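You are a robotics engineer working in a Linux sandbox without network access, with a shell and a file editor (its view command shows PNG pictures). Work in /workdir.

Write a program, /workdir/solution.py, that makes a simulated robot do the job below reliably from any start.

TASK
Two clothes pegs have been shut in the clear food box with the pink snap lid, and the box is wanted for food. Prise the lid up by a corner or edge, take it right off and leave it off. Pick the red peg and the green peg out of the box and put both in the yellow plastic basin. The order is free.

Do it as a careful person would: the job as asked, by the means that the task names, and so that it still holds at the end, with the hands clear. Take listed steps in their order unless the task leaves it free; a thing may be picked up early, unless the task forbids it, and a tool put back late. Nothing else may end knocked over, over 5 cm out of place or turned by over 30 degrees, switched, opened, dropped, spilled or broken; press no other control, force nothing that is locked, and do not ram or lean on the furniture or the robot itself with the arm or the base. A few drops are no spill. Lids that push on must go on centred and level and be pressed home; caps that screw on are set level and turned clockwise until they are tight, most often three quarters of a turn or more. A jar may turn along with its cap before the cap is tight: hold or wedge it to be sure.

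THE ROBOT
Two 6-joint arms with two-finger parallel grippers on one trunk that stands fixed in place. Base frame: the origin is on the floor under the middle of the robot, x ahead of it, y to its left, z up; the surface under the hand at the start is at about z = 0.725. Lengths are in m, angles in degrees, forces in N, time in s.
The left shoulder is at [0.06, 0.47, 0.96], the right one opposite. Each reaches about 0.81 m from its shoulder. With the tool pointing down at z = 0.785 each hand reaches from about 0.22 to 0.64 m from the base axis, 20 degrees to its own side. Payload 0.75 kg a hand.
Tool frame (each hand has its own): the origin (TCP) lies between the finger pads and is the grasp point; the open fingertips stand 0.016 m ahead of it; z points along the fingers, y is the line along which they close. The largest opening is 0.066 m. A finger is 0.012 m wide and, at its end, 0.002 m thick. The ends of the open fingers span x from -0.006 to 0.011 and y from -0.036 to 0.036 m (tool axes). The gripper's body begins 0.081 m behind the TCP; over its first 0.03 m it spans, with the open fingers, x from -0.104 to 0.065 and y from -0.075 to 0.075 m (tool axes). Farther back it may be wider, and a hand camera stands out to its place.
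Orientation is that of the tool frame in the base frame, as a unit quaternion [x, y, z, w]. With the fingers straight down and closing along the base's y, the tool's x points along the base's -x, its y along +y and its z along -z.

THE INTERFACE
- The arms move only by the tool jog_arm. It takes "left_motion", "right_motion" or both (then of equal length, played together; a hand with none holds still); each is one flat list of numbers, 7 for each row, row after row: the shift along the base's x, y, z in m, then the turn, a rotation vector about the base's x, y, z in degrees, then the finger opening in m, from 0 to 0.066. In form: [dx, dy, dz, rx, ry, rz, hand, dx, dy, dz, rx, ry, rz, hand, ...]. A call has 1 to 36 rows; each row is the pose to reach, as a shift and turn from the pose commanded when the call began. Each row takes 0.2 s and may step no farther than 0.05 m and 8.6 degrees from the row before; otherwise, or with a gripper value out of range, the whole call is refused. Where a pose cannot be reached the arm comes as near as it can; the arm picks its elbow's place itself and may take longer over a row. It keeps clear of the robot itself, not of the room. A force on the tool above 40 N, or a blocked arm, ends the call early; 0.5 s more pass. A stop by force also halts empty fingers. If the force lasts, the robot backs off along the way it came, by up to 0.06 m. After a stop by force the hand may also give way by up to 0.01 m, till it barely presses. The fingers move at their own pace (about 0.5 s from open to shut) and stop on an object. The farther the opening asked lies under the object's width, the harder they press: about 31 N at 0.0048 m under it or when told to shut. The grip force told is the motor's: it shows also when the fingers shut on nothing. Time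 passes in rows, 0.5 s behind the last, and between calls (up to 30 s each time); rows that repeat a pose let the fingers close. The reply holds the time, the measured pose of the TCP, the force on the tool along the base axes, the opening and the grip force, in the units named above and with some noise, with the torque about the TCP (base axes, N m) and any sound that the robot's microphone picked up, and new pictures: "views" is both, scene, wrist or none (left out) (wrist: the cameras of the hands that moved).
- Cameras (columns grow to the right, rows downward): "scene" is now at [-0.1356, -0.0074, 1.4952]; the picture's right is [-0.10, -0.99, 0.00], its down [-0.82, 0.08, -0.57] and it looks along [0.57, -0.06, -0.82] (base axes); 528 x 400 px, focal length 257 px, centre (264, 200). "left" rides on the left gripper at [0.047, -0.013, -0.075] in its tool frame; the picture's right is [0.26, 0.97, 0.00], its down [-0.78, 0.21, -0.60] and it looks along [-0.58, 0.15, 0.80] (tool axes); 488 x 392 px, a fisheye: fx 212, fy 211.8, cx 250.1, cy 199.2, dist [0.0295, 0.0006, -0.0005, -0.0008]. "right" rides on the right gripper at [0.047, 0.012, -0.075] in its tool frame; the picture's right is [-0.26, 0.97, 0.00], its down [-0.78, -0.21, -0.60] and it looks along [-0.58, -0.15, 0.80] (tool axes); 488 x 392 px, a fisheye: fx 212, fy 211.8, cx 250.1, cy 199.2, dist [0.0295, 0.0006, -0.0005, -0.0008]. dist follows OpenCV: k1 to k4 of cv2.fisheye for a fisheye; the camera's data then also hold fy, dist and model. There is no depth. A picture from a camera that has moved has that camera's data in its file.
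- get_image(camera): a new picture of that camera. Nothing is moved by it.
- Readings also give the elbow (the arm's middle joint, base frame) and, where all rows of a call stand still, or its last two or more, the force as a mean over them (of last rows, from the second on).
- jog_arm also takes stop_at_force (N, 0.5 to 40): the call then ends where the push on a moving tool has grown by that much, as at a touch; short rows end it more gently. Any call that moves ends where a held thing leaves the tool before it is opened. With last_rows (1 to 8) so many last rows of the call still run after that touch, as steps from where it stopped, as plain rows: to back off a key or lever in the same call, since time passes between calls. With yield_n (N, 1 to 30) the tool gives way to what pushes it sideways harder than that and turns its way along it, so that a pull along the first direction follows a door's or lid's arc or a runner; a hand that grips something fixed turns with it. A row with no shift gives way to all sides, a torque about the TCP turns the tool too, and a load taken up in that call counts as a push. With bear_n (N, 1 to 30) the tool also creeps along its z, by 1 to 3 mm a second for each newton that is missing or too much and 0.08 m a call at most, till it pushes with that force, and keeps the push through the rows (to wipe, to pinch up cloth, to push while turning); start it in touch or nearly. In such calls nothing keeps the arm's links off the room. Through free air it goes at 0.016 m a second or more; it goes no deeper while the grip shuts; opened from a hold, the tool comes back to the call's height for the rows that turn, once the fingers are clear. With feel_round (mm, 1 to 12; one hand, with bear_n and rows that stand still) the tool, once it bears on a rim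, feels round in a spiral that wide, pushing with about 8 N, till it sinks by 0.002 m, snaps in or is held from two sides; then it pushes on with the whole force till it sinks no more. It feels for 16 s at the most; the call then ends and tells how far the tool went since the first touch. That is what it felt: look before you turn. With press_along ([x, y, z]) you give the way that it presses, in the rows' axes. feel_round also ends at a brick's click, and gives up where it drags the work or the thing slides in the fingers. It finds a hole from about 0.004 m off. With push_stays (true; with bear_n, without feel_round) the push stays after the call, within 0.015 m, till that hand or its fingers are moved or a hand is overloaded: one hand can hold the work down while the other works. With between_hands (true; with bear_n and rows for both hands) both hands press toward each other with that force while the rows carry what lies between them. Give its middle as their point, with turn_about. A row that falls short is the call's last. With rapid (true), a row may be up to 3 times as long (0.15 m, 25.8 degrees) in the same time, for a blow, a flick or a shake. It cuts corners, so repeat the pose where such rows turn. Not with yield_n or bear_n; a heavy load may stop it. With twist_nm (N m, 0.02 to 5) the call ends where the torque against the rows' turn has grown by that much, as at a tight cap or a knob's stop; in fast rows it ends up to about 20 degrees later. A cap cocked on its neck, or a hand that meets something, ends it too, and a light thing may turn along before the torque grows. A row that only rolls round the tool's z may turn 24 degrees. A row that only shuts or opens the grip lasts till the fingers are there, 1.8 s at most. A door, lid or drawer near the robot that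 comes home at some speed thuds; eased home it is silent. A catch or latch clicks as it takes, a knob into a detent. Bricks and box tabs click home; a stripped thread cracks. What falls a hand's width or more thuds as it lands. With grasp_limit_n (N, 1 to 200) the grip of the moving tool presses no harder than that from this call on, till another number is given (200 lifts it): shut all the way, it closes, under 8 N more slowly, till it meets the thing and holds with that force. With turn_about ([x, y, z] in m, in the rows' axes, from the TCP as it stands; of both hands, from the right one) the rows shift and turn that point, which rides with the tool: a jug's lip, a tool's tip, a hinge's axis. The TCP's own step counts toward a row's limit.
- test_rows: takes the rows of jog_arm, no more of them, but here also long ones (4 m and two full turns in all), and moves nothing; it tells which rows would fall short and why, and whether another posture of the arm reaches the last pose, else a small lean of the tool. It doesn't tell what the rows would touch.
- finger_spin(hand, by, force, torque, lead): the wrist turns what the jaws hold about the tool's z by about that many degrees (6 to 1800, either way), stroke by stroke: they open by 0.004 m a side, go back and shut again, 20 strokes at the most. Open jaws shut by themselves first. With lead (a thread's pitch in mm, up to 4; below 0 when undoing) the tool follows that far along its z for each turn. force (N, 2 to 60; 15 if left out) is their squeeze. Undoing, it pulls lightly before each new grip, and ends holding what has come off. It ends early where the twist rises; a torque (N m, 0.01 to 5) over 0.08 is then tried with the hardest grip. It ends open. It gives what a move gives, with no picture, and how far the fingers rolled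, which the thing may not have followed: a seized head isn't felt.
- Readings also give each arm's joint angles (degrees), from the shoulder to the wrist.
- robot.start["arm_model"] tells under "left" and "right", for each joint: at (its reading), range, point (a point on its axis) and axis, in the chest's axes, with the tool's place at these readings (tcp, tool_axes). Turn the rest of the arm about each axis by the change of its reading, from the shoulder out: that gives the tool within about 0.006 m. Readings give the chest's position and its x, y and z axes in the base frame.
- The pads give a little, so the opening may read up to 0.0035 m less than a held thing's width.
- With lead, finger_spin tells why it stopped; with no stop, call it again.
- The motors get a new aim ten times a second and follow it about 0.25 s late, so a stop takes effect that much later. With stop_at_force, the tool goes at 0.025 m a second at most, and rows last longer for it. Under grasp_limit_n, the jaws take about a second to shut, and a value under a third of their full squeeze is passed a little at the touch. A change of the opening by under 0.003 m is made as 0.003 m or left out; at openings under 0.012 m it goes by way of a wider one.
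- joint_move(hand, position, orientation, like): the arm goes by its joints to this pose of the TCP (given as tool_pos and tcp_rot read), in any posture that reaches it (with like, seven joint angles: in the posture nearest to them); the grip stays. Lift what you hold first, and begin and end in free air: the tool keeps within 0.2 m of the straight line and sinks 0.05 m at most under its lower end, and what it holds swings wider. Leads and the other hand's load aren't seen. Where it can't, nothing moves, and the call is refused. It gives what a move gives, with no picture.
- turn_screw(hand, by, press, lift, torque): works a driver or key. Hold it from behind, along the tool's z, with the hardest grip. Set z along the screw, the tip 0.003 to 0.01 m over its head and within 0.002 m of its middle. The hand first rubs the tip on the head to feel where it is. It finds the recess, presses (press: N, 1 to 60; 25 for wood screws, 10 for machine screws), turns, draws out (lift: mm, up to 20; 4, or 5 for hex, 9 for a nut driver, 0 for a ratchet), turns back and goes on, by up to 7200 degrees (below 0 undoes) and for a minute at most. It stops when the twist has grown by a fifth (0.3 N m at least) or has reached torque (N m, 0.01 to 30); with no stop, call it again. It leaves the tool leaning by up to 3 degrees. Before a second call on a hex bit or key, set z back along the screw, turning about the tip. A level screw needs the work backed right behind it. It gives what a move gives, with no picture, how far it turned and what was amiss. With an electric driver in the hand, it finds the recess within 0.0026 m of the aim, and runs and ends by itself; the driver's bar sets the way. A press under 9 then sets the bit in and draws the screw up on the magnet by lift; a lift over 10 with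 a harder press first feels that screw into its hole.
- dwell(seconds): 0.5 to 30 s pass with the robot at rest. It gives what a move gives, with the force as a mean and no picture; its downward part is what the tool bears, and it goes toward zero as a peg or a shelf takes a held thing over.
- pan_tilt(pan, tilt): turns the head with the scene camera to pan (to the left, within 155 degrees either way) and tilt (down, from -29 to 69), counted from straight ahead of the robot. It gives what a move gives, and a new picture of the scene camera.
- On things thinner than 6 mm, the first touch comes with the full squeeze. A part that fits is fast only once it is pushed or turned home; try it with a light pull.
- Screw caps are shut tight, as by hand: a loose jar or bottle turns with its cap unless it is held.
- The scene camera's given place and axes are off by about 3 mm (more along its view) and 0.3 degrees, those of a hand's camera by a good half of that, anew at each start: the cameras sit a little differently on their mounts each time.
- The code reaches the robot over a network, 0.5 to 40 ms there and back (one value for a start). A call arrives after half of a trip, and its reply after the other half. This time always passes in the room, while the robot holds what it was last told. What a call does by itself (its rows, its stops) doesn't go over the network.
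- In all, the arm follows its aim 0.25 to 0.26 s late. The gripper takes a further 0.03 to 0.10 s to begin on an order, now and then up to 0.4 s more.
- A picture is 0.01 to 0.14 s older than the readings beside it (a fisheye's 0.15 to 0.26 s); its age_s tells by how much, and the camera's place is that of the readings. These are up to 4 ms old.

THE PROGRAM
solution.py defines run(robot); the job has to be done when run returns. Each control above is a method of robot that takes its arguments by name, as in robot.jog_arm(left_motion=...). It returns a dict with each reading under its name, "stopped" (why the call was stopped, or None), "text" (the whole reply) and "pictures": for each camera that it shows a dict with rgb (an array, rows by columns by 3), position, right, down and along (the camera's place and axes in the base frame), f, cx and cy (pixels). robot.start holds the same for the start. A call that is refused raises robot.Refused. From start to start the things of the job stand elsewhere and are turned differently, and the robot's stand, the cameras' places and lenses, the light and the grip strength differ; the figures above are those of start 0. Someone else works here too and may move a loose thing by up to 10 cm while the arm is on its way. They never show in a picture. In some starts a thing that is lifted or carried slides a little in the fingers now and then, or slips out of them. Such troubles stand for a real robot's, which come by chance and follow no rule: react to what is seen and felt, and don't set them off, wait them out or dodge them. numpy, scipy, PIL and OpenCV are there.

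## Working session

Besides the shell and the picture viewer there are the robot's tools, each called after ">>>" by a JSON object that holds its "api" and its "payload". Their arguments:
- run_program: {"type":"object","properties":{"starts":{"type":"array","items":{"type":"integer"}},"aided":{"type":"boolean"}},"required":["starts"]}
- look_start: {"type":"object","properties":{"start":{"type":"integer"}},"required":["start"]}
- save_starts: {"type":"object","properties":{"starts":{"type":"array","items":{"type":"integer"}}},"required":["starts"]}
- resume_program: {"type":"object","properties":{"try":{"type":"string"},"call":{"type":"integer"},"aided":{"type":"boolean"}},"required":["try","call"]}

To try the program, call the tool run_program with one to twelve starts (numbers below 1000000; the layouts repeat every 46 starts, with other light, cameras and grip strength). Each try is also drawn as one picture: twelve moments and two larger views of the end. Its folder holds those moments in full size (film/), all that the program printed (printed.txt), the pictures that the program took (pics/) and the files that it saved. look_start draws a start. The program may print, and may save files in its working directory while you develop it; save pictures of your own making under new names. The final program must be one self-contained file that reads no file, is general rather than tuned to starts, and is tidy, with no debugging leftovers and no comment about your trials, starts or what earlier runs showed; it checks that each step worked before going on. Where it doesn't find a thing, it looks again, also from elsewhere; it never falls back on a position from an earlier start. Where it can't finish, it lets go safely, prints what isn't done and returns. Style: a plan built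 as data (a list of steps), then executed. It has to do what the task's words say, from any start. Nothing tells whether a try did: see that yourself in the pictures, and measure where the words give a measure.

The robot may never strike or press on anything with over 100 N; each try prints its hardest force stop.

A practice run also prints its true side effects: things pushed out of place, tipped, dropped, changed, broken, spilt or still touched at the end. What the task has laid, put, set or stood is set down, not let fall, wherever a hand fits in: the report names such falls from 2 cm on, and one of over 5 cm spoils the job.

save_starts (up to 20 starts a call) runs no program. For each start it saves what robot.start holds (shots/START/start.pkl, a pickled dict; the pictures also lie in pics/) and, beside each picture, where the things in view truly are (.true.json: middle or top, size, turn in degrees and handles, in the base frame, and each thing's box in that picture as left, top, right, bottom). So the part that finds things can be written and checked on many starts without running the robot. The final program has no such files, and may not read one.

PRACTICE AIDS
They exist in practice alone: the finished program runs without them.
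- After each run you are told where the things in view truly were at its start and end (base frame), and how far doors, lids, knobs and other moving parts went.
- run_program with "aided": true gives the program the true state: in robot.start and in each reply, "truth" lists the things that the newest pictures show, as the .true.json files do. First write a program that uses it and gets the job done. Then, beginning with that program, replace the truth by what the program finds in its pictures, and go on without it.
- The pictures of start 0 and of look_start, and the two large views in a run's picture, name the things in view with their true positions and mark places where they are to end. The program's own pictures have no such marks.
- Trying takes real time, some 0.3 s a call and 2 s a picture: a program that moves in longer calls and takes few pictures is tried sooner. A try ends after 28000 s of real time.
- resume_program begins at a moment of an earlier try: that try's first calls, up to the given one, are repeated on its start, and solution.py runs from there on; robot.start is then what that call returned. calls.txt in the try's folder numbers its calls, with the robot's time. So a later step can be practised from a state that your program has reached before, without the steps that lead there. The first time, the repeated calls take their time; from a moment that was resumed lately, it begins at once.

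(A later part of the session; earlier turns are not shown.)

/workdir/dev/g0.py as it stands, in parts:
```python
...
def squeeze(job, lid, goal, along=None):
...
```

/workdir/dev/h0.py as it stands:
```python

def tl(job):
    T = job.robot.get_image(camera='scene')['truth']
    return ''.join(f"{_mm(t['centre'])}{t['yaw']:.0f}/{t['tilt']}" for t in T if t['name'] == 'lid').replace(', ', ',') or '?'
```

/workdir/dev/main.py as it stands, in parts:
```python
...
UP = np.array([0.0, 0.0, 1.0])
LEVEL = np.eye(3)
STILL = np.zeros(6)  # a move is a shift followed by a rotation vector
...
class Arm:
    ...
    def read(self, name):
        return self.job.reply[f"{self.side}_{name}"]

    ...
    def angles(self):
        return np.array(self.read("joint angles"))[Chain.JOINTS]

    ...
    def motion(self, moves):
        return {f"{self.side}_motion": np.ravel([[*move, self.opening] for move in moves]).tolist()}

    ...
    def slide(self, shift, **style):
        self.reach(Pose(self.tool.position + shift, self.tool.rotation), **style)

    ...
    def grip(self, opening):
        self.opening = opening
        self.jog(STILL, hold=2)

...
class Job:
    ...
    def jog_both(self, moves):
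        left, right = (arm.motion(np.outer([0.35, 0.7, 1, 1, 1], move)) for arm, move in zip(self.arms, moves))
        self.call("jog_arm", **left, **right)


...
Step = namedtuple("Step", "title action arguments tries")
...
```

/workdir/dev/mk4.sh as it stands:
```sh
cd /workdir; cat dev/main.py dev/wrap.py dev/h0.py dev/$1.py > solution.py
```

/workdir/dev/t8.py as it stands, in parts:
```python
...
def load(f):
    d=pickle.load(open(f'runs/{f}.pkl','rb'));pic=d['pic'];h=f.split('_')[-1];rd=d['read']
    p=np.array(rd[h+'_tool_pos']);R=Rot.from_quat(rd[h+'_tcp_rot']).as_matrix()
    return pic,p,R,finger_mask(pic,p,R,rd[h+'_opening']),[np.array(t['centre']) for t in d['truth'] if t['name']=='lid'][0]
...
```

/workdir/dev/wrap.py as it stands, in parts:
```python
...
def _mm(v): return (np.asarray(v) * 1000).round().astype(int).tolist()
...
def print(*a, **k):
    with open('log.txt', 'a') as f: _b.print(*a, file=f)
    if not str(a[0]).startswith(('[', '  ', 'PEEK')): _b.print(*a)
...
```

```bash
cd /workdir; for s in 12 36 8; do echo == $s; grep -n -E "clamp_box|CLAMP|stopped|grip<prise" runs/061_start$s/log.txt | cut -c1-130 | head -48; done
```

```text
== 12
33:[34.0] jog_both<clamp_box l [-1, 1, -5] -> [396, 315, 798] F [3, 6, -5] 0.0084 q   
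34:[34.0] jog_both<clamp_box r [2, 2, 10] -> [401, 189, 811] F [-6, -21, 3] 0.0659 q   
35:[35.6] jog_both<clamp_box l [0, -1, 0] -> [396, 315, 798] F [2, 4, -2] 0.0081 q   
36:[35.6] jog_both<clamp_box r [1, 1, 5] -> [403, 189, 813] F [-7, -28, 5] 0.0659 q   
37:[37.2] jog_both<clamp_box l [-6, -7, -1] -> [395, 314, 799] F [1, 10, -1] 0.0081 q   
38:[37.2] jog_both<clamp_box r [-5, 4, 5] -> [406, 188, 814] F [-6, -28, 3] 0.0659 q   
39:[38.8] jog_both<clamp_box l [-7, -8, -2] -> [394, 311, 798] F [4, 21, -2] 0.0084 q   
40:[38.8] jog_both<clamp_box r [-10, 7, 4] -> [408, 186, 815] F [-2, -24, 3] 0.0662 q   
41:[40.0] jog_both<clamp_box l [-2, -2, -1] -> [393, 312, 797] F [0, 0, -4] 0.0081 q   stopped in row 4 (right hand): the force on
42:[40.0] jog_both<clamp_box r [-5, 3, 0] -> [410, 186, 815] F [2, 4, 0] 0.0659 q   stopped in row 4 (right hand): the force on th
43:prise the lid up: stopped in row 4 (right hand): the force on the tool passed its limit at 40 N (the readings are from after th
79:[80.3] jog_both<clamp_box l [4, -1, 6] -> [392, 307, 794] F [-2, 5, -8] 0.0081 q   
80:[80.3] jog_both<clamp_box r [2, 0, 9] -> [414, 178, 825] F [-4, -11, 3] 0.0659 q   
81:[81.9] jog_both<clamp_box l [0, -2, 1] -> [392, 307, 794] F [0, 9, -6] 0.0081 q   
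82:[81.9] jog_both<clamp_box r [-7, 5, 4] -> [414, 178, 825] F [-3, -14, 2] 0.0659 q   
83:[83.5] jog_both<clamp_box l [-3, -4, 0] -> [394, 308, 794] F [-2, 14, -5] 0.0081 q   
84:[83.5] jog_both<clamp_box r [-14, 8, 3] -> [414, 179, 826] F [2, -18, 3] 0.0659 q   
85:[85.1] jog_both<clamp_box l [-4, -6, -1] -> [394, 308, 795] F [-1, 23, 4] 0.0081 q   
86:[85.1] jog_both<clamp_box r [-12, 7, 3] -> [414, 179, 827] F [-4, -30, 7] 0.0662 q   
87:[86.6] jog_both<clamp_box l [-1, -1, 0] -> [394, 308, 793] F [-3, 23, -4] 0.0081 q   
88:[86.6] jog_both<clamp_box r [-10, 5, 0] -> [414, 180, 828] F [4, -25, 6] 0.0662 q   
89:[88.1] jog_both<clamp_box l [-1, -1, 0] -> [395, 310, 793] F [-1, 0, 0] 0.0081 q   stopped in row 5 (right hand): the force on 
90:[88.1] jog_both<clamp_box r [-1, 0, 0] -> [414, 180, 829] F [8, 8, -2] 0.0659 q   stopped in row 5 (right hand): the force on t
91:prise the lid up: stopped in row 5 (right hand): the force on the tool passed its limit at 40 N (the readings are from after th
128:[129.8] jog_both<clamp_box l [-2, 1, -4] -> [393, 308, 799] F [-3, 2, -2] 0.0081 q   
129:[129.8] jog_both<clamp_box r [1, 0, 8] -> [420, 179, 827] F [-3, -9, 2] 0.0659 q   
130:[131.4] jog_both<clamp_box l [-2, -4, 0] -> [393, 307, 799] F [-4, 4, 1] 0.0081 q   
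131:[131.4] jog_both<clamp_box r [-7, 5, 3] -> [419, 178, 827] F [1, -11, 1] 0.0659 q   
132:[133.0] jog_both<clamp_box l [-4, -7, 0] -> [393, 307, 799] F [1, 11, 3] 0.0081 q   
133:[133.0] jog_both<clamp_box r [-12, 7, 3] -> [420, 178, 827] F [-2, -20, 4] 0.0659 q   
134:[134.6] jog_both<clamp_box l [-4, -6, 0] -> [394, 307, 799] F [-3, 22, 3] 0.0081 q   
135:[134.6] jog_both<clamp_box r [-16, 9, 2] -> [420, 179, 828] F [-2, -28, 6] 0.0662 q   
136:[135.8] jog_both<clamp_box l [-2, -2, 0] -> [393, 307, 798] F [-2, 1, -1] 0.0081 q   stopped in row 4 (right hand): the force 
137:[135.8] jog_both<clamp_box r [-9, 5, 0] -> [422, 178, 827] F [8, 9, -2] 0.0659 q   stopped in row 4 (right hand): the force on
138:prise the lid up: stopped in row 4 (right hand): the force on the tool passed its limit at 40 N (the readings are from after t
175:[177.9] jog_both<clamp_box l [4, 0, 5] -> [390, 306, 793] F [0, 1, -6] 0.0081 q   
176:[177.9] jog_both<clamp_box r [2, 0, 10] -> [428, 179, 831] F [-1, -3, 0] 0.0659 q   
177:[179.5] jog_both<clamp_box l [-1, -3, 1] -> [390, 306, 792] F [-2, 7, -8] 0.0081 q   
178:[179.5] jog_both<clamp_box r [-11, 7, 3] -> [428, 180, 831] F [8, 0, 0] 0.0659 q   
179:[181.1] jog_both<clamp_box l [-3, -5, 0] -> [390, 306, 792] F [-2, 13, -8] 0.0081 q   
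180:[181.1] jog_both<clamp_box r [-13, 8, 2] -> [428, 180, 833] F [-2, -18, 4] 0.0659 q   
181:[182.7] jog_both<clamp_box l [-3, -5, 0] -> [390, 307, 792] F [-2, 17, -2] 0.0081 q   
182:[182.7] jog_both<clamp_box r [-22, 12, 2] -> [428, 181, 834] F [-8, -37, 6] 0.0659 q   
183:[183.5] jog_both<clamp_box l [-3, -3, -1] -> [391, 307, 792] F [-1, 0, -1] 0.0081 q   stopped in row 2 (right hand): the force
184:[183.5] jog_both<clamp_box r [-15, 8, -1] -> [430, 181, 836] F [8, 9, -1] 0.0659 q   stopped in row 2 (right hand): the force 
185:prise the lid up: stopped in row 2 (right hand): the force on the tool passed its limit at 40 N (the readings are from after t
224:[227.6] jog_both<clamp_box l [4, 0, 6] -> [389, 308, 798] F [2, 2, 1] 0.0081 q   
225:[227.6] jog_both<clamp_box r [2, 0, 10] -> [431, 184, 821] F [5, 6, -4] 0.0659 q   
== 36
64:[70.9] jog_both<clamp_box l [4, 2, 3] -> [379, 357, 798] F [2, 9, -7] 0.0088 q   
65:[70.9] jog_both<clamp_box r [3, 2, 10] -> [364, 220, 808] F [-4, -22, 4] 0.066 q   
66:[72.5] jog_both<clamp_box l [1, 1, 0] -> [378, 356, 798] F [-1, 7, -4] 0.0091 q   
67:[72.5] jog_both<clamp_box r [4, 0, 5] -> [367, 219, 809] F [-5, -21, 4] 0.066 q   
68:[73.9] jog_both<clamp_box l [-5, -6, -1] -> [378, 356, 798] F [-2, 1, -4] 0.0086 q   stopped in row 5 (right hand): the force o
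69:[73.9] jog_both<clamp_box r [-7, 5, 5] -> [369, 218, 810] F [-6, -21, 3] 0.066 q   stopped in row 5 (right hand): the force on 
70:prise the lid up: stopped in row 5 (right hand): the force on the tool passed its limit at 40 N (the readings are from after th
109:[118.2] jog_both<clamp_box l [3, 1, 4] -> [376, 353, 795] F [2, 10, 2] 0.0081 q   
110:[118.2] jog_both<clamp_box r [3, 1, 11] -> [371, 209, 821] F [2, -3, 0] 0.066 q   
111:[119.7] jog_both<clamp_box l [2, 1, 1] -> [376, 352, 795] F [-2, 8, -5] 0.0083 q   
112:[119.7] jog_both<clamp_box r [-3, 2, 4] -> [371, 209, 821] F [-1, -13, 3] 0.066 q   
113:[121.3] jog_both<clamp_box l [-4, -5, -1] -> [376, 352, 795] F [-1, 16, 1] 0.0083 q   
114:[121.3] jog_both<clamp_box r [-11, 6, 4] -> [371, 209, 821] F [-3, -20, 2] 0.066 q   
115:[122.9] jog_both<clamp_box l [-4, -5, -1] -> [376, 352, 795] F [0, 25, 0] 0.0083 q   
116:[122.9] jog_both<clamp_box r [-16, 8, 3] -> [370, 209, 820] F [-5, -36, 7] 0.066 q   
117:[124.6] jog_both<clamp_box l [-1, -1, 0] -> [377, 353, 795] F [0, 0, -6] 0.0086 q   stopped in row 5 (right hand): the force o
118:[124.6] jog_both<clamp_box r [-6, 2, 0] -> [372, 209, 821] F [-2, -4, 2] 0.066 q   stopped in row 5 (right hand): the force on
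119:prise the lid up: stopped in row 5 (right hand): the force on the tool passed its limit at 40 N (the readings are from after t
155:[164.8] jog_both<clamp_box l [0, 1, -4] -> [364, 322, 823] F [-2, 4, 2] 0.066 q   
156:[164.8] jog_both<clamp_box r [1, -2, -10] -> [391, 189, 791] F [2, -3, 0] 0.0075 q   
157:[166.5] jog_both<clamp_box l [-1, -3, 0] -> [364, 322, 824] F [-2, 8, 1] 0.066 q   
158:[166.5] jog_both<clamp_box r [-3, 3, 5] -> [390, 189, 790] F [-3, -12, 2] 0.0081 q   
159:[168.2] jog_both<clamp_box l [-3, -4, 0] -> [362, 322, 822] F [-2, 14, 0] 0.066 q   
160:[168.2] jog_both<clamp_box r [-14, 8, 5] -> [389, 190, 790] F [1, -17, 3] 0.0083 q   
161:[169.8] jog_both<clamp_box l [-4, -5, -1] -> [362, 322, 821] F [0, 23, 1] 0.066 q   
162:[169.8] jog_both<clamp_box r [-13, 8, 4] -> [388, 190, 789] F [-3, -30, 5] 0.0083 q   
163:[171.2] jog_both<clamp_box l [-1, -1, 0] -> [360, 322, 820] F [-1, 3, -2] 0.066 q   stopped in row 5 (right hand): the force o
164:[171.2] jog_both<clamp_box r [-7, 3, 0] -> [388, 190, 790] F [2, 5, -1] 0.0081 q   stopped in row 5 (right hand): the force on
165:prise the lid up: stopped in row 5 (right hand): the force on the tool passed its limit at 40 N (the readings are from after t
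200:[208.9] jog_both<clamp_box l [3, 1, 4] -> [363, 322, 824] F [-5, -1, 0] 0.066 q   
201:[208.9] jog_both<clamp_box r [2, 0, 10] -> [391, 189, 788] F [0, -5, 0] 0.0081 q   
202:[210.5] jog_both<clamp_box l [-3, -4, 0] -> [363, 321, 824] F [0, 9, -1] 0.066 q   
203:[210.5] jog_both<clamp_box r [-6, 4, 5] -> [391, 189, 789] F [-6, -18, 3] 0.0081 q   
204:[212.1] jog_both<clamp_box l [-2, -4, 0] -> [363, 321, 823] F [-3, 14, 0] 0.066 q   
205:[212.1] jog_both<clamp_box r [-16, 9, 5] -> [391, 190, 788] F [-5, -29, 6] 0.0081 q   
206:[213.4] jog_both<clamp_box l [-4, -5, -1] -> [361, 321, 822] F [-2, 3, -2] 0.066 q   stopped in row 4 (right hand): the force 
207:[213.4] jog_both<clamp_box r [-14, 8, 4] -> [392, 190, 789] F [3, 5, -2] 0.0081 q   stopped in row 4 (right hand): the force o
208:prise the lid up: stopped in row 4 (right hand): the force on the tool passed its limit at 40 N (the readings are from after t
243:[252.6] jog_both<clamp_box l [5, 1, 5] -> [373, 350, 799] F [-6, 2, -4] 0.0073 q   
244:[252.6] jog_both<clamp_box r [2, 0, 10] -> [370, 210, 815] F [1, -3, 0] 0.066 q   
245:[254.1] jog_both<clamp_box l [-3, -4, 0] -> [373, 350, 799] F [-1, 8, -1] 0.0073 q   
246:[254.1] jog_both<clamp_box r [-6, 4, 4] -> [371, 210, 816] F [1, -7, 2] 0.066 q   
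247:[255.7] jog_both<clamp_box l [-3, -5, -1] -> [374, 350, 800] F [-2, 16, 0] 0.0073 q   
248:[255.7] jog_both<clamp_box r [-14, 7, 3] -> [371, 209, 815] F [4, -11, 2] 0.066 q   
249:[257.2] jog_both<clamp_box l [-3, -4, -1] -> [374, 349, 799] F [-5, 18, -1] 0.0073 q   
250:[257.2] jog_both<clamp_box r [-15, 7, 3] -> [371, 209, 815] F [-5, -34, 6] 0.066 q   
251:[258.8] jog_both<clamp_box l [-3, -4, -1] -> [374, 350, 799] F [-2, 26, -2] 0.0073 q   
252:[258.8] jog_both<clamp_box r [-9, 4, 0] -> [371, 210, 815] F [-3, -35, 10] 0.066 q   
== 8
48:[49.1] jog_both<clamp_box l [0, 0, -5] -> [392, 335, 795] F [3, 2, -4] 0.008 q   
49:[49.1] jog_both<clamp_box r [3, 2, 12] -> [392, 210, 814] F [-3, -8, 5] 0.0661 q   
50:[50.7] jog_both<clamp_box l [-2, -3, 0] -> [393, 335, 795] F [1, 3, -4] 0.008 q   
51:[50.7] jog_both<clamp_box r [-7, 5, 5] -> [394, 211, 819] F [-4, -20, 7] 0.0661 q   
52:[52.2] jog_both<clamp_box l [-6, -7, -1] -> [393, 334, 795] F [0, 14, 5] 0.008 q   
53:[52.2] jog_both<clamp_box r [-8, 5, 5] -> [394, 210, 818] F [-4, -26, 8] 0.0661 q   
54:[53.7] jog_both<clamp_box l [-5, -6, -1] -> [393, 335, 794] F [2, 21, 0] 0.0077 q   
55:[53.7] jog_both<clamp_box r [-9, 6, 4] -> [396, 212, 825] F [0, -24, 9] 0.0661 q   
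56:[55.3] jog_both<clamp_box l [-2, -2, -1] -> [392, 334, 794] F [4, 22, -4] 0.0077 q   
57:[55.3] jog_both<clamp_box r [-3, 1, 0] -> [396, 211, 825] F [2, -14, 4] 0.0661 q   
58:[56.8] jog_both<clamp_box l [-1, -1, 0] -> [391, 334, 793] F [0, 20, -3] 0.0077 q   
59:[56.8] jog_both<clamp_box r [-8, 4, 0] -> [397, 211, 824] F [5, -12, 4] 0.0661 q   
60:[58.3] jog_both<clamp_box l [-2, -2, -1] -> [390, 334, 792] F [-1, 0, -1] 0.008 q   stopped in row 5 (right hand): the force on
61:[58.3] jog_both<clamp_box r [-3, 2, 0] -> [396, 211, 823] F [1, 3, -1] 0.0661 q   stopped in row 5 (right hand): the force on t
62:prise the lid up: stopped in row 5 (right hand): the force on the tool passed its limit at 40 N (the readings are from after th
100:[99.6] jog_both<clamp_box l [-1, -1, -3] -> [388, 328, 792] F [5, 2, -8] 0.008 q   
101:[99.6] jog_both<clamp_box r [3, 1, 9] -> [396, 206, 811] F [-7, -22, 2] 0.0661 q   
102:[101.1] jog_both<clamp_box l [-1, -2, 0] -> [388, 328, 792] F [3, 5, -8] 0.0077 q   
103:[101.1] jog_both<clamp_box r [-3, 3, 5] -> [397, 206, 812] F [-1, -6, 0] 0.0661 q   
104:[102.7] jog_both<clamp_box l [-4, -5, -1] -> [388, 328, 792] F [2, 8, -2] 0.0077 q   
105:[102.7] jog_both<clamp_box r [-17, 10, 5] -> [397, 207, 815] F [-6, -36, 4] 0.0661 q   
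106:[104.2] jog_both<clamp_box l [-7, -8, -2] -> [389, 328, 791] F [2, 15, 1] 0.0077 q   
107:[104.2] jog_both<clamp_box r [-6, 4, 4] -> [398, 206, 816] F [8, 3, 2] 0.0661 q   
108:[105.7] jog_both<clamp_box l [-4, -4, -1] -> [388, 327, 791] F [4, 26, 6] 0.0077 q   
109:[105.7] jog_both<clamp_box r [-14, 7, 1] -> [398, 206, 816] F [5, -21, 3] 0.0661 q   
110:  CLAMP [-2. 29.  0.] [[4.0, 26.0, 6.0], [5.0, -21.0, 3.0]]
111:[107.3] grip<prise_lid l [0, 0, 0] -> [387, 327, 789] F [2, 24, 1] 0.021 q   
112:[108.8] grip<prise_lid l [0, 0, 0] -> [387, 327, 791] F [-1, 21, 7] 0.0283 q  pop 
157:[154.5] jog_both<clamp_box l [0, 0, -5] -> [391, 323, 793] F [2, 2, -3] 0.008 q   
158:[154.5] jog_both<clamp_box r [2, 0, 10] -> [399, 191, 828] F [0, 2, -2] 0.0661 q   
159:[156.1] jog_both<clamp_box l [-2, -3, 0] -> [391, 323, 793] F [1, 6, -10] 0.008 q   
160:[156.1] jog_both<clamp_box r [-11, 6, 3] -> [397, 192, 828] F [8, 8, -3] 0.0661 q   
161:[157.6] jog_both<clamp_box l [-4, -6, -1] -> [392, 323, 792] F [4, 9, -10] 0.008 q   
162:[157.6] jog_both<clamp_box r [-12, 7, 3] -> [395, 193, 826] F [6, -4, -2] 0.0661 q   
163:[159.1] jog_both<clamp_box l [-5, -7, -1] -> [391, 323, 792] F [3, 22, -7] 0.008 q   
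164:[159.1] jog_both<clamp_box r [-14, 8, 3] -> [393, 193, 825] F [-4, -30, 5] 0.0661 q   
165:[159.8] jog_both<clamp_box l [-1, -1, 0] -> [392, 324, 792] F [-1, 0, -3] 0.008 q   stopped in row 1 (right hand): the force o
166:[159.8] jog_both<clamp_box r [-7, 3, 0] -> [395, 193, 826] F [3, 3, -1] 0.0661 q   stopped in row 1 (right hand): the force on
167:prise the lid up: stopped in row 1 (right hand): the force on the tool passed its limit at 40 N (the readings are from after t
202:[198.7] jog_both<clamp_box l [0, 1, -4] -> [393, 321, 792] F [0, 1, -2] 0.008 q   
203:[198.7] jog_both<clamp_box r [3, 1, 7] -> [406, 190, 825] F [-11, -16, 5] 0.0661 q   
204:[200.3] jog_both<clamp_box l [-3, -4, 0] -> [394, 322, 792] F [0, 6, 0] 0.008 q   
205:[200.3] jog_both<clamp_box r [-15, 8, 3] -> [403, 191, 825] F [-6, -18, 4] 0.0661 q   
206:[201.8] jog_both<clamp_box l [-4, -6, -1] -> [395, 322, 792] F [0, 11, 0] 0.0077 q   
207:[201.8] jog_both<clamp_box r [-14, 8, 3] -> [402, 193, 827] F [-3, -23, 6] 0.0661 q   
208:[203.3] jog_both<clamp_box l [-5, -7, -1] -> [395, 321, 791] F [3, 22, -3] 0.0077 q   
209:[203.3] jog_both<clamp_box r [-12, 7, 3] -> [398, 195, 828] F [-4, -29, 8] 0.0661 q   
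210:[204.6] jog_both<clamp_box l [-1, -1, 0] -> [395, 322, 789] F [1, 1, -8] 0.008 q   stopped in row 4 (right hand): the force on
```

```bash
cd /workdir; python3 - <<'E'
import pickle
d=pickle.load(open('runs/061_start12/p05.pkl','rb'))
for k,v in d['read'].items():
    if k!='truth': print(k,v)
E
sed -n 14,34p runs/061_start12/log.txt | cut -c1-170; sed -n 18,32p runs/061_start12/calls.txt | cut -c1-120; sed -n 110,128p runs/061_start8/log.txt | cut -c1-170
```

```text
stopped None
clock 27.3
left_tool_pos [0.3877, 0.3655, 0.8681]
left_tcp_rot [0.664, 0.421, -0.011, 0.618]
left_wrist_force [-8.5, -1.9, 8.0]
left_mean force [-8.36, -1.15, 8.17]
left_torque [0.38, 0.19, -0.06]
left_opening 0.0081
left_grasp_force 0.1
left_joint angles [-15.1, 24.1, 0.0, 144.8, -76.6, -73.5, -45.6]
left_elbow [0.231, 0.5161, 1.21]
right_tool_pos [0.3859, 0.1814, 0.8189]
right_tcp_rot [0.888, 0.107, 0.329, -0.305]
right_wrist_force [-5.7, -21.1, 5.1]
right_mean force [-6.36, -21.73, 5.76]
right_torque [0.24, -0.08, 0.21]
right_opening 0.0659
right_grasp_force 0.0
right_joint angles [67.2, 62.7, 0.0, 48.1, -39.9, 22.1, -95.6]
right_elbow [0.174, -0.1991, 1.0449]
left joints allow a turn about the tool's z of [130.0, -220.0]
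chest position [-0.0, -0.0001, 0.9601]
chest axes [[1.0, 0.0, 0.0], [0.0, 1.0, 0.0], [0.0, 0.0, 1.0]]
head pan, tilt [8.0, 52.1]
   FIND #2 lid ([410, 236, 814], [-0.2, 0.8, -0.9], 'moved', [23, -9, -3]) 0.1
[19.4] prise_lid<<module> r [45, 13, -58] -> [396, 159, 835] F [-8, -18, 7] 0.0659 q   
[20.3] prise_lid<<module> r [0, 4, 3] -> [397, 163, 838] F [-6, -21, 7] 0.0659 q   
[21.3] look<see_lid r [0, 0, 0] -> [397, 163, 838] F [-6, -20, 6] 0.0659 q   
  PIC #3 right box [400, 246, 789] 90 0 | basin [352, -42, 751] 116 0 | lid [400, 246, 816] 90 0 | peg [601, 440, 730] 90 0
   FIND #3 lid ([411, 238, 814], [-0.2, 1.1, -0.8], 'moved', [1, 2, 1]) 0.1
[22.8] prise_lid<<module> r [-1, 17, -27] -> [396, 179, 813] F [-7, -23, 8] 0.0659 q   
[23.8] prise_lid<<module> r [0, 11, -1] -> [396, 191, 811] F [-8, -25, 6] 0.0659 q   
[24.7] look<see_lid l [0, 0, 0] -> [378, 386, 889] F [0, -2, 3] 0.0081 q   
  PIC #4 left box [400, 247, 789] 90 0 | peg [391, 241, 769] 90 0 | basin [352, -42, 751] 116 0 | peg [416, 261, 769] 90 0 | lid [400, 247, 816] 90 0 | peg [601, 440, 730
   FIND #4 lid ([390, 241, 819], [-1.6, 1.6, -1.9], 'moved', [3, -4, 3]) 0.0
[26.4] prise_lid<<module> l [24, -31, -26] -> [397, 354, 863] F [-8, -2, 9] 0.0081 q   
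[27.3] look<see_lid l [0, 0, 0] -> [398, 354, 863] F [-8, -2, 8] 0.0081 q   
  PIC #5 left box [400, 248, 789] 90 0 | peg [391, 242, 769] 90 0 | basin [352, -42, 751] 116 0 | peg [416, 262, 769] 90 0 | lid [400, 248, 816] 90 0 | peg [601, 440, 730
   FIND #5 lid ([393, 239, 818], [-1.8, 1.7, -1.4], 'moved', [3, -2, -1]) 0.0
[29.4] prise_lid<<module> l [-1, -20, -67] -> [398, 335, 797] F [-6, 1, 10] 0.0081 q   
[30.6] prise_lid<<module> l [-5, -20, -1] -> [400, 318, 796] F [7, 6, 3] 0.0081 q   
[31.5] prise_lid<<module> l [1, -2, 10] -> [399, 317, 797] F [7, 7, -16] 0.0081 q   
[32.5] prise_lid<<module> l [-2, -1, 0] -> [398, 317, 798] F [4, 7, -17] 0.0084 q   
[34.0] jog_both<clamp_box l [-1, 1, -5] -> [396, 315, 798] F [3, 6, -5] 0.0084 q   
[34.0] jog_both<clamp_box r [2, 2, 10] -> [401, 189, 811] F [-6, -21, 3] 0.0659 q   
18 24.7 s jog_arm
19 24.8 s get_image
20 26.4 s jog_arm
21 27.3 s jog_arm
22 27.4 s get_image
23 29.4 s jog_arm
24 30.6 s jog_arm
25 31.5 s jog_arm
26 32.5 s jog_arm
27 34.0 s jog_arm
28 35.6 s jog_arm
29 37.2 s jog_arm
30 38.8 s jog_arm
31 40.0 s jog_arm
32 41.6 s jog_arm
  CLAMP [-2. 29.  0.] [[4.0, 26.0, 6.0], [5.0, -21.0, 3.0]]
[107.3] grip<prise_lid l [0, 0, 0] -> [387, 327, 789] F [2, 24, 1] 0.021 q   
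[108.8] grip<prise_lid l [0, 0, 0] -> [387, 327, 791] F [-1, 21, 7] 0.0283 q  pop 
[110.3] jog_both<prise_lid l [16, 20, 4] -> [386, 327, 792] F [-4, -2, -2] 0.0315 q  snap 
[110.3] jog_both<prise_lid r [40, -24, -15] -> [397, 205, 808] F [-1, -3, -1] 0.0661 q  snap 
[111.8] slide<prise_lid l [0, 32, 0] -> [383, 358, 793] F [-5, -3, -1] 0.0318 q   
[113.0] slide<prise_lid r [3, -15, 10] -> [397, 190, 806] F [8, 27, -9] 0.0661 q   
[114.5] prise_lid<<module> r [-28, -30, 30] -> [374, 160, 835] F [7, 22, -11] 0.0661 q   
[116.2] travel<park l [-4, -1, 148] -> [385, 358, 937] F [3, 0, -10] 0.0318 q   
[119.8] swing<travel l JM -> [314, 569, 965] F [-2, -2, -7] 0.0318 q [-21, -13, 119, 0, 75, -21]  
[120.7] travel<park l [2, 1, 15] -> [317, 569, 979] F [2, 0, -9] 0.0318 q   
[122.0] travel<park r [1, 2, 108] -> [373, 165, 936] F [-1, -2, -8] 0.0661 q   
[124.4] swing<travel r JM -> [319, -571, 966] F [14, -5, 2] 0.0661 q [-21, -12, 118, 0, 75, -21]  
[125.6] travel<park r [-3, 1, 11] -> [315, -570, 976] F [13, -4, 1] 0.0661 q   
  PIC #13 scene box [400, 259, 789] 94 0 | peg [393, 255, 769] 93 0 | basin [409, 39, 751] -100 0 | peg [415, 277, 769] 93 0 | lid [400, 259, 816] 94 0 | peg [601, 488, 7
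   FIND #13 basin ([400, 36, 778], [0.4, -6.1, -1.1], 'moved', [-100, 36, 2]) 0.1
   FIND #13 lid ([395, 259, 818], [1.2, -0.7, 5.6], 'moved', [-105, 259, 2]) 0.0
prise the lid up: the lid did not pop
  PIC #14 scene box [400, 259, 789] 94 0 | peg [393, 255, 769] 93 0 | basin [409, 39, 751] -100 0 | peg [415, 277, 769] 93 0 | lid [400, 259, 816] 94 0 | peg [601, 488, 7
```

```bash
cd /workdir; cat > dev/h12.py <<'E'
def show(job,tag):
    R=job.reply
    print(tag, R['clock'], *[f"{s[0]} {np.round(R[s+'_wrist_force']).astype(int).tolist()} m{np.round(R.get(s+'_mean force',[0,0,0])).astype(int).tolist()}" for s in ('left','right')], np.round(np.array(R['right_tool_pos'])*1000,1).tolist(), np.array(R['right_joint angles'])[[0,1,3]].tolist(), R['stopped'] or '')
def test(job):
    job.left.opening = 0.008
    show(job,'start')
    for k in range(6):
        job.reply=job.robot.dwell(seconds=0.5); show(job,'dwell')
    for k in range(6):
        job.reply=job.robot.jog_arm(**job.left.motion([STILL]*3)); show(job,'leftstill')
    for k in range(6):
        job.reply=job.robot.jog_arm(**job.right.motion([STILL]*3)); show(job,'rightstill')
PLAN = [Step("test", test, (), 1)]
E
sh dev/mk4.sh h12
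```

```text
(no output)
```

>>> {"api": "resume_program", "payload": {"try": "061_start12", "call": 30, "aided": true}}

```text
start 12: the program ran to its end; ended at 59 s after 18 calls; force stops 0; side effects: food box is still touched; picture: runs/062_start12/film.png
truly, at the start (base frame, m): food box middle [0.4, 0.246, 0.789], turned 90.0 degrees; plastic basin middle [0.352, -0.042, 0.751], turned 116.0 degrees; lid middle [0.4, 0.246, 0.816], turned 90.0 degrees; round chopping board middle [0.42, 0.246, 0.742], turned 90.0 degrees; clothes peg middle [0.601, 0.44, 0.73], turned 90.0 degrees; clothes peg jaw middle [0.601, 0.451, 0.73], turned to -0.0 degrees (shut 0.0, open 26.0)
truly, at the end (base frame, m): food box middle [0.403, 0.239, 0.79], turned 99.0 degrees; plastic basin middle [0.352, -0.042, 0.751], turned 116.0 degrees; lid middle [0.403, 0.24, 0.818], turned 99.0 degrees; round chopping board middle [0.42, 0.246, 0.742], turned 90.0 degrees; clothes peg middle [0.601, 0.44, 0.73], turned 90.0 degrees; clothes peg jaw middle [0.601, 0.451, 0.73], turned to -0.0 degrees (shut 0.0, open 26.0)
truly, parts that move: clothes peg jaw turns from 0 (shut) to 26 (open) degrees: -0 at the start, -0 to -0 on the way, -0 at the end
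start 38.8 l [5, 21, -2] m[6, 21, -2] r [-3, -24, 3] m[-1, -21, 3] [397.5, 176.5, 822.5] [66.3, 62.8, 46.9] 
dwell 39.8 l [4, 21, 0] m[4, 21, 0] r [-2, -24, 2] m[-1, -24, 3] [397.7, 176.4, 822.4] [66.3, 62.8, 46.9] 
dwell 40.8 l [4, 21, 0] m[4, 20, 0] r [-1, -24, 3] m[-1, -24, 3] [397.9, 176.3, 822.4] [66.3, 62.8, 46.9] 
dwell 41.9 l [3, 20, 1] m[3, 20, 1] r [-1, -23, 2] m[-1, -23, 3] [398.1, 176.4, 822.5] [66.3, 62.8, 46.8] 
dwell 42.9 l [2, 20, 1] m[3, 20, 1] r [-1, -22, 1] m[-1, -22, 3] [398.3, 176.4, 822.4] [66.3, 62.9, 46.8] 
dwell 44.0 l [2, 20, 1] m[2, 20, 1] r [0, -21, 3] m[-1, -22, 2] [398.5, 176.3, 822.3] [66.3, 62.9, 46.8] 
dwell 45.0 l [2, 20, 0] m[2, 20, 1] r [0, -22, 2] m[0, -21, 2] [399.1, 176.0, 822.1] [66.2, 62.9, 46.8] 
leftstill 46.1 l [2, 19, 2] m[2, 19, 1] r [-1, -21, 2] m[0, -21, 2] [399.2, 175.9, 822.0] [66.2, 62.9, 46.8] 
leftstill 47.3 l [0, 19, 1] m[1, 19, 1] r [0, -20, 3] m[0, -20, 2] [399.4, 175.9, 821.9] [66.2, 62.9, 46.8] 
leftstill 48.4 l [1, 19, 2] m[1, 19, 1] r [0, -20, 2] m[0, -20, 2] [399.5, 175.8, 821.8] [66.2, 62.9, 46.8] 
leftstill 49.6 l [2, 18, 1] m[1, 19, 1] r [1, -20, 1] m[0, -20, 2] [399.7, 175.8, 821.7] [66.2, 62.9, 46.8] 
leftstill 50.7 l [0, 17, 2] m[0, 18, 2] r [1, -19, 2] m[1, -19, 2] [399.8, 175.8, 821.6] [66.2, 63.0, 46.8] 
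leftstill 51.9 l [2, 18, 3] m[0, 17, 2] r [1, -19, 2] m[1, -19, 2] [399.9, 175.7, 821.4] [66.2, 63.0, 46.7] 
rightstill 53.0 l [0, 18, 2] m[0, 17, 2] r [1, -19, 2] m[1, -19, 2] [400.0, 175.6, 821.3] [66.2, 63.0, 46.7] 
rightstill 54.2 l [1, 18, 3] m[0, 17, 2] r [1, -20, 2] m[1, -19, 2] [400.1, 175.6, 821.2] [66.2, 63.0, 46.7] 
rightstill 55.3 l [-1, 17, 2] m[0, 17, 2] r [1, -19, 2] m[1, -18, 2] [399.8, 175.5, 821.0] [66.1, 63.0, 46.7] 
rightstill 56.5 l [-1, 17, 2] m[0, 17, 2] r [1, -18, 1] m[1, -18, 2] [399.9, 175.5, 820.9] [66.1, 63.0, 46.7] 
rightstill 57.6 l [-1, 17, 1] m[-1, 17, 2] r [1, -18, 1] m[2, -18, 2] [400.0, 175.4, 820.7] [66.1, 63.0, 46.7] 
rightstill 58.8 l [-1, 17, 2] m[-1, 17, 2] r [1, -18, 1] m[1, -17, 1] [400.0, 175.4, 820.6] [66.1, 63.0, 46.7] 
Done: the lid is off and both pegs are in the basin.
```

```bash
cd /workdir; cat > dev/h12.py <<'E'
def f(job):
    r=job.right; F=np.array(r.read('wrist_force')); return round(-F@r.outward)
def test(job):
    job.left.opening = 0.008; r=job.right
    def go(move,n,tag,rows=1):
        out=[]
        for k in range(n):
            job.reply=job.robot.jog_arm(**r.motion([move]*rows)); out.append(f(job) if not job.reply['stopped'] else 'S')
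        print(tag,out,r.angles[:3].tolist())
    print(f(job))
    go(np.r_[-0.0001*r.outward,0,0,0],12,'in .1')
    go(np.r_[0.0001*r.outward,0,0,0],6,'out .1')
    t=np.cross(UP,r.outward)
    go(np.r_[-0.0005*t,0,0,0],8,'tan .5')
    go(np.r_[0.0005*t,0,0,0],8,'tan .5')
    go(np.r_[0,0,0,0,0,0.05],6,'rz .05')
    go(np.r_[0,0,0.0003,0,0,0],6,'z .3')
PLAN = [Step("test", test, (), 1)]
E
sh dev/mk4.sh h12
```

```text
(no output)
```

>>> {"api": "resume_program", "payload": {"try": "061_start12", "call": 30, "aided": true}}

```text
start 12: the program ran to its end; ended at 73 s after 46 calls; force stops 0; side effects: food box is still touched; food box/cap is still touched; picture: runs/063_start12/film.png
truly, at the start (base frame, m): food box middle [0.4, 0.246, 0.789], turned 90.0 degrees; plastic basin middle [0.352, -0.042, 0.751], turned 116.0 degrees; lid middle [0.4, 0.246, 0.816], turned 90.0 degrees; round chopping board middle [0.42, 0.246, 0.742], turned 90.0 degrees; clothes peg middle [0.601, 0.44, 0.73], turned 90.0 degrees; clothes peg jaw middle [0.601, 0.451, 0.73], turned to -0.0 degrees (shut 0.0, open 26.0)
truly, at the end (base frame, m): food box middle [0.402, 0.238, 0.789], turned 99.0 degrees; plastic basin middle [0.352, -0.042, 0.751], turned 116.0 degrees; lid middle [0.402, 0.238, 0.817], turned 99.0 degrees; clothes peg jaw middle [0.414, 0.266, 0.77], turned to -0.0 degrees (shut 0.0, open 26.0); round chopping board middle [0.42, 0.246, 0.742], turned 90.0 degrees; clothes peg middle [0.601, 0.44, 0.73], turned 90.0 degrees; clothes peg jaw middle [0.601, 0.451, 0.73], turned to -0.0 degrees (shut 0.0, open 26.0)
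truly, parts that move: clothes peg jaw turns from 0 (shut) to 26 (open) degrees: -0 at the start, -0 to -0 on the way, -0 at the end; clothes peg jaw turns from 0 (shut) to 26 (open) degrees: -0 at the start, -0 to -0 on the way, -0 at the end; clothes peg jaw turns from 0 (shut) to 26 (open) degrees: -0 at the start, -0 to -0 on the way, -0 at the end; clothes peg jaw turns from 0 (shut) to 26 (open) degrees: -0 at the start, -0 to -0 on the way, -0 at the end; clothes peg jaw turns from 0 (shut) to 26 (open) degrees: -0 at the start, -0 to -0 on the way, -0 at the end; clothes peg jaw turns from 0 (shut) to 26 (open) degrees: -0 at the start, -0 to -0 on the way, -0 at the end
23
in .1 [22, 21, 21, 21, 20, 2, 3, 4, 4, 6, 5, 6] [66.2, 62.9, 46.9]
out .1 [7, 7, 8, 8, 8, 8] [66.2, 62.9, 47.0]
tan .5 [13, 13, 4, 4, 4, 15, 15, 15] [66.1, 63.0, 47.0]
tan .5 [15, 0, 1, 0, 11, 10, -3, 10] [66.1, 63.0, 47.1]
rz .05 [10, 9, 10, 10, 10, 10] [66.1, 63.0, 47.1]
z .3 [19, 18, 18, 18, 4, 5] [66.1, 63.0, 47.1]
Done: the lid is off and both pegs are in the basin.
```

```bash
cd /workdir; grep -n "108.8\|110.3" runs/061_start8/calls.txt; cat > dev/h13.py <<'E'
def tt(job):
    D = {t['name']: t for t in job.robot.get_image(camera='scene')['truth']}
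    return D.get('lid'), D.get('food box')
def rel(job):
    l, b = tt(job)
    return f"{_mm(b['centre'])}{b['yaw']:.0f} t{b['tilt']} lid {_mm(np.array(l['centre'])-b['centre'])} t{l['tilt']}"
def test(job):
    l=job.left; l.opening=0.032; job.lid_state='loose'
    print(rel(job),l.read('opening'))
    for o in (0.038,):
        l.grip(o); print(rel(job),l.read('opening'),_mm(l.tip),job.lid_state,job.squeeze().round()[:2])
    job.jog_both([np.array([.016,.02,.004,0,0,0]),np.array([.040,-.024,-.015,0,0,-3.5])]); print(rel(job),job.lid_state)
    l.slide(0.03*LEVEL[1],tries=2,near=0.005,pace=0.008); print(rel(job),job.lid_state)
PLAN = [Step("test", test, (), 1)]
E
sh dev/mk4.sh h13
```

```text
83:83 108.8 s jog_arm
84:84 110.3 s jog_arm
```

>>> {"api": "resume_program", "payload": {"try": "061_start8", "call": 83, "aided": true}}

```text
start 8: the program ran to its end; ended at 115 s after 8 calls; force stops 0; side effects: none; picture: runs/064_start8/film.png
truly, at the start (base frame, m): food box middle [0.4, 0.294, 0.789], turned 90.0 degrees; plastic basin middle [0.409, 0.039, 0.751], turned -100.0 degrees; lid middle [0.4, 0.294, 0.816], turned 90.0 degrees; round chopping board middle [0.42, 0.294, 0.742], turned 90.0 degrees; clothes peg middle [0.601, 0.488, 0.73], turned 90.0 degrees; clothes peg jaw middle [0.601, 0.499, 0.73], turned to -0.0 degrees (shut 0.0, open 26.0)
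truly, at the end (base frame, m): food box middle [0.305, 0.261, 0.789], turned 74.0 degrees; plastic basin middle [0.409, 0.039, 0.751], turned -100.0 degrees; lid middle [0.305, 0.261, 0.816], turned 74.0 degrees; round chopping board middle [0.42, 0.294, 0.742], turned 90.0 degrees; clothes peg middle [0.601, 0.488, 0.73], turned 90.0 degrees; clothes peg jaw middle [0.601, 0.499, 0.73], turned to -0.0 degrees (shut 0.0, open 26.0)
truly, parts that move: clothes peg jaw turns from 0 (shut) to 26 (open) degrees: -0 at the start, -0 to -0 on the way, -0 at the end
Done: the lid is off and both pegs are in the basin.
```

```bash
cd /workdir; cat runs/064_start8/log.txt | cut -c1-200; cat runs/064_start8/calls.txt | tail -9
```

```text
[305, 261, 789]74 t0 lid [0, 0, 27] t0 0.0304
[111.0] grip<test l [0, 0, 0] -> [375, 309, 795] F [0, -1, 12] 0.0364 q   
[305, 261, 789]74 t0 lid [0, 0, 27] t0 0.0364 [375, 309, 795] loose [-1. -0.]
[112.6] jog_both<test l [16, 20, 4] -> [379, 320, 795] F [-10, -9, 5] 0.0374 q   
[112.6] jog_both<test r [40, -24, -15] -> [393, 208, 805] F [6, 18, -5] 0.0661 q   
[305, 261, 789]74 t0 lid [0, 0, 27] t0 loose
[114.1] slide<test l [3, 32, 0] -> [387, 357, 794] F [-5, -3, 2] 0.0385 q   
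[115.3] slide<test l [-10, -7, -2] -> [382, 353, 793] F [3, 2, 0] 0.0385 q   
[305, 261, 789]74 t0 lid [0, 0, 27] t0 loose
Done: the lid is off and both pegs are in the basin.
83 109.7 s jog_arm
84 109.7 s get_image
85 111.0 s jog_arm
86 111.0 s get_image
87 112.6 s jog_arm
88 112.6 s get_image
89 114.1 s jog_arm
90 115.3 s jog_arm
91 115.3 s get_image
```

View /workdir/runs/064_start8/film.png

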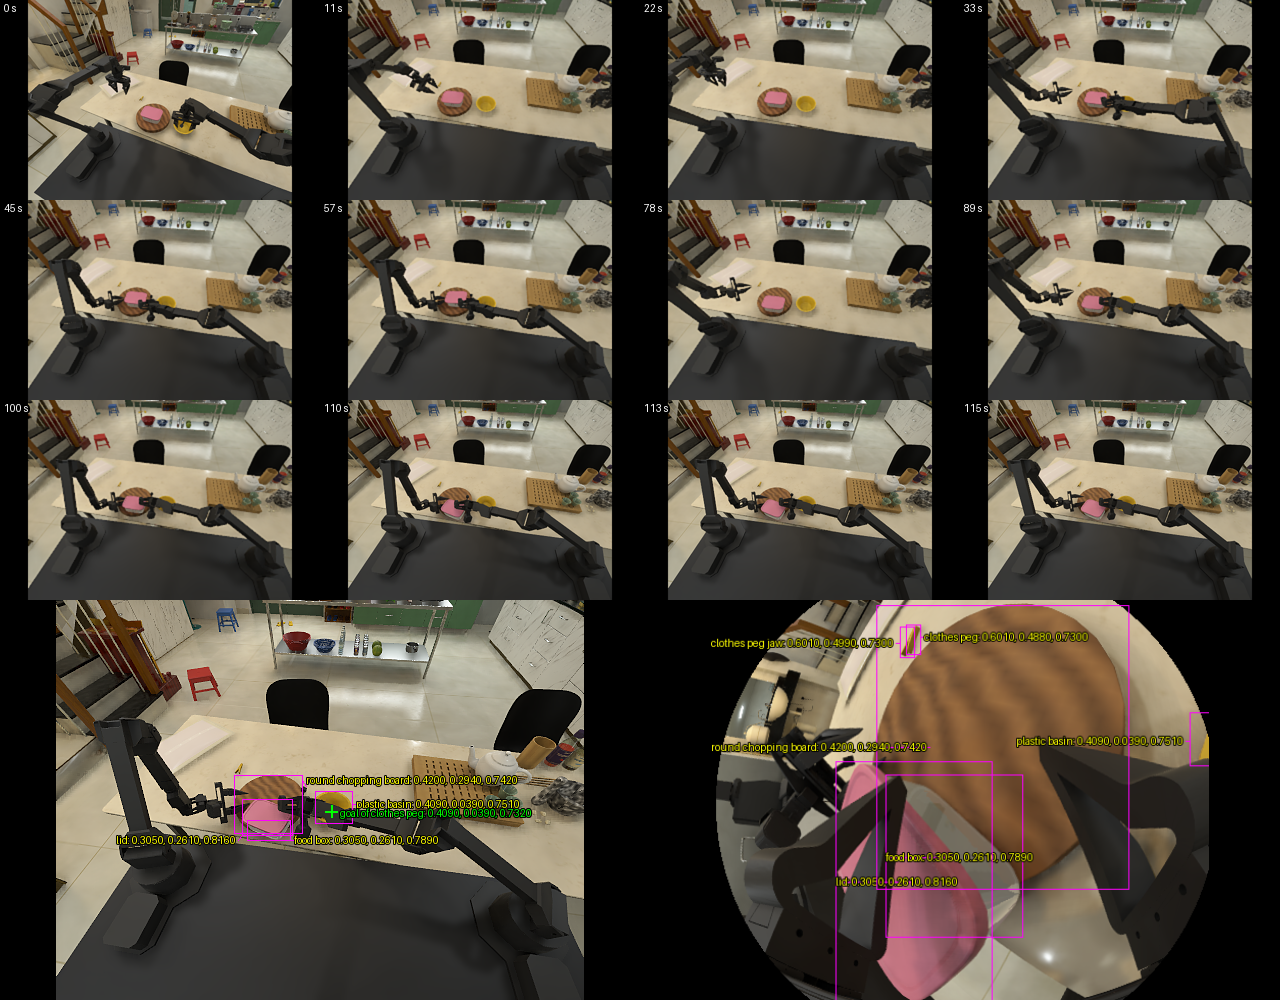

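```bash
cd /workdir; grep -n -B32 "not between" runs/061_start34/log.txt | cut -c1-150 | grep -v look; grep -A3 "not between" runs/061_start34/log.txt | tail -1;  grep -n "PIC.*scene" runs/061_start34/log.txt runs/061_start38/log.txt | cut -c1-80
```

```text
46-[54.9] prise_lid<<module> r [29, 16, -58] -> [354, 190, 851] F [-8, -12, 7] 0.066 q   
48-  PIC #7 right box [358, 281, 789] 90 0 | basin [360, 72, 751] -71 0 | lid [358, 281, 816] 90 0 | peg [601, 525, 730] 90 0
49-   FIND #7 lid ([368, 276, 817], [1.1, 5.1, -2.1], 'moved', [5, 1, 2]) 0.0
50-[57.3] prise_lid<<module> r [-1, 17, -26] -> [356, 206, 825] F [-8, -13, 8] 0.066 q   
51-[58.4] prise_lid<<module> r [0, 13, 1] -> [356, 219, 825] F [-8, -14, 9] 0.066 q   
53-  PIC #8 left box [358, 281, 789] 90 0 | basin [360, 72, 751] -71 0 | peg [374, 295, 769] 90 0 | lid [358, 281, 816] 90 0 | peg [601, 525, 730] 90 
54-   FIND #8 lid ([374, 293, 807], [1.2, -0.4, 1.7], 'moved', [17, 12, -10]) 0.1
55-[61.2] prise_lid<<module> l [32, -15, -38] -> [373, 405, 857] F [-8, -2, 7] 0.0083 q   
57-  PIC #9 left box [358, 281, 789] 90 0 | peg [349, 275, 769] 90 0 | basin [360, 72, 751] -71 0 | peg [374, 295, 769] 90 0 | lid [358, 281, 816] 90 
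58-   FIND #9 lid ([373, 289, 805], [1.6, -0.3, 2.0], 'moved', [-1, -4, -2]) 0.1
59-[64.5] prise_lid<<module> l [0, -19, -68] -> [374, 387, 787] F [-6, 0, 10] 0.0083 q   
60-[65.4] prise_lid<<module> l [0, 0, 10] -> [374, 385, 789] F [1, -2, -12] 0.0083 q   
61-[66.5] prise_lid<<module> l [-6, -21, -9] -> [373, 368, 788] F [7, 3, 3] 0.0083 q   
62-[68.1] jog_both<clamp_box l [4, 2, 4] -> [373, 367, 788] F [1, 0, -4] 0.0083 q   
63-[68.1] jog_both<clamp_box r [1, 1, 10] -> [355, 219, 824] F [-5, -8, 3] 0.066 q   
64-[69.6] jog_both<clamp_box l [-3, -5, -1] -> [373, 367, 787] F [4, 5, -3] 0.0083 q   
65-[69.6] jog_both<clamp_box r [-9, 5, 4] -> [352, 220, 824] F [-1, -7, 2] 0.066 q   
66-[71.2] jog_both<clamp_box l [-5, -6, -1] -> [375, 368, 787] F [5, 17, -4] 0.0083 q   
67-[71.2] jog_both<clamp_box r [-11, 6, 4] -> [351, 222, 826] F [-3, -17, 5] 0.066 q   
68-[72.8] jog_both<clamp_box l [-3, -4, -1] -> [376, 369, 787] F [5, 24, -4] 0.008 q   
69-[72.8] jog_both<clamp_box r [-13, 6, 3] -> [348, 223, 825] F [-1, -23, 7] 0.066 q   
70-[74.3] jog_both<clamp_box l [-1, -1, 0] -> [376, 370, 787] F [4, 24, 5] 0.0083 q   
71-[74.3] jog_both<clamp_box r [-4, 2, 0] -> [346, 223, 825] F [-1, -24, 5] 0.066 q   
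72-[75.9] jog_both<clamp_box l [-1, -1, 0] -> [376, 370, 787] F [1, 24, 6] 0.008 q   
73-[75.9] jog_both<clamp_box r [-4, 1, 0] -> [346, 223, 825] F [-1, -26, 9] 0.066 q   
74-[77.4] jog_both<clamp_box l [-2, -2, 0] -> [371, 361, 787] F [6, 13, 2] 0.0088 q   
75-[77.4] jog_both<clamp_box r [-2, 1, 0] -> [316, 236, 827] F [-9, -22, 5] 0.066 q   
76-[79.0] jog_both<clamp_box l [16, 20, 4] -> [370, 366, 787] F [-4, -3, -6] 0.0083 q   
77-[79.0] jog_both<clamp_box r [44, -21, -11] -> [354, 221, 827] F [4, 8, -3] 0.066 q   
78:prise the lid up: the box is not between the hands
[83.7] travel<park l [0, 0, 138] -> [345, 406, 941] F [1, -3, -9] 0.0083 q   
runs/061_start34/log.txt:5:  PIC #1 scene box [400, 331, 789] 90 0 | basin [360,
runs/061_start34/log.txt:20:  PIC #3 scene box [361, 331, 789] 90 0 | basin [360
runs/061_start34/log.txt:36:  PIC #5 scene box [358, 281, 789] 90 0 | basin [360
runs/061_start34/log.txt:87:  PIC #10 scene box [361, 284, 789] 92 0 | peg [348,
runs/061_start34/log.txt:139:  PIC #15 scene box [363, 283, 789] 95 0 | peg [351
runs/061_start34/log.txt:154:  PIC #17 scene box [358, 335, 789] 103 0 | basin [
runs/061_start34/log.txt:172:  PIC #19 scene box [358, 335, 789] 103 0 | basin [
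runs/061_start34/log.txt:190:  PIC #21 scene box [358, 335, 789] 103 0 | basin [
runs/061_start34/log.txt:208:  PIC #23 scene box [358, 335, 789] 103 0 | basin [
runs/061_start34/log.txt:234:  PIC #25 scene box [359, 328, 789] 103 0 | basin [
runs/061_start34/log.txt:247:  PIC #27 scene box [359, 328, 789] 103 0 | peg [34
runs/061_start34/log.txt:251:  PIC #28 scene box [359, 328, 789] 103 0 | peg [34
runs/061_start34/log.txt:255:  PIC #29 scene box [359, 328, 789] 103 0 | peg [34
runs/061_start34/log.txt:259:  PIC #30 scene box [359, 328, 789] 103 0 | peg [34
runs/061_start34/log.txt:263:  PIC #31 scene box [359, 328, 789] 103 0 | peg [34
runs/061_start34/log.txt:267:  PIC #32 scene box [359, 328, 789] 103 0 | peg [34
runs/061_start34/log.txt:271:  PIC #33 scene box [359, 328, 789] 103 0 | peg [34
runs/061_start38/log.txt:5:  PIC #1 scene box [400, 275, 789] 90 0 | basin [531,
runs/061_start38/log.txt:45:  PIC #6 scene box [401, 276, 789] 89 0 | peg [392, 
runs/061_start38/log.txt:98:  PIC #11 scene box [351, 269, 789] 101 0 | peg [338
runs/061_start38/log.txt:102:  PIC #12 scene box [351, 269, 789] 101 0 | peg [33
runs/061_start38/log.txt:144:  PIC #17 scene box [353, 271, 789] 100 0 | peg [34
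runs/061_start38/log.txt:188:  PIC #22 scene box [357, 274, 789] 98 0 | peg [344
runs/061_start38/log.txt:234:  PIC #27 scene box [325, 269, 789] 113 0 | peg [31
runs/061_start38/log.txt:282:  PIC #32 scene box [324, 270, 789] 113 0 | peg [31
```

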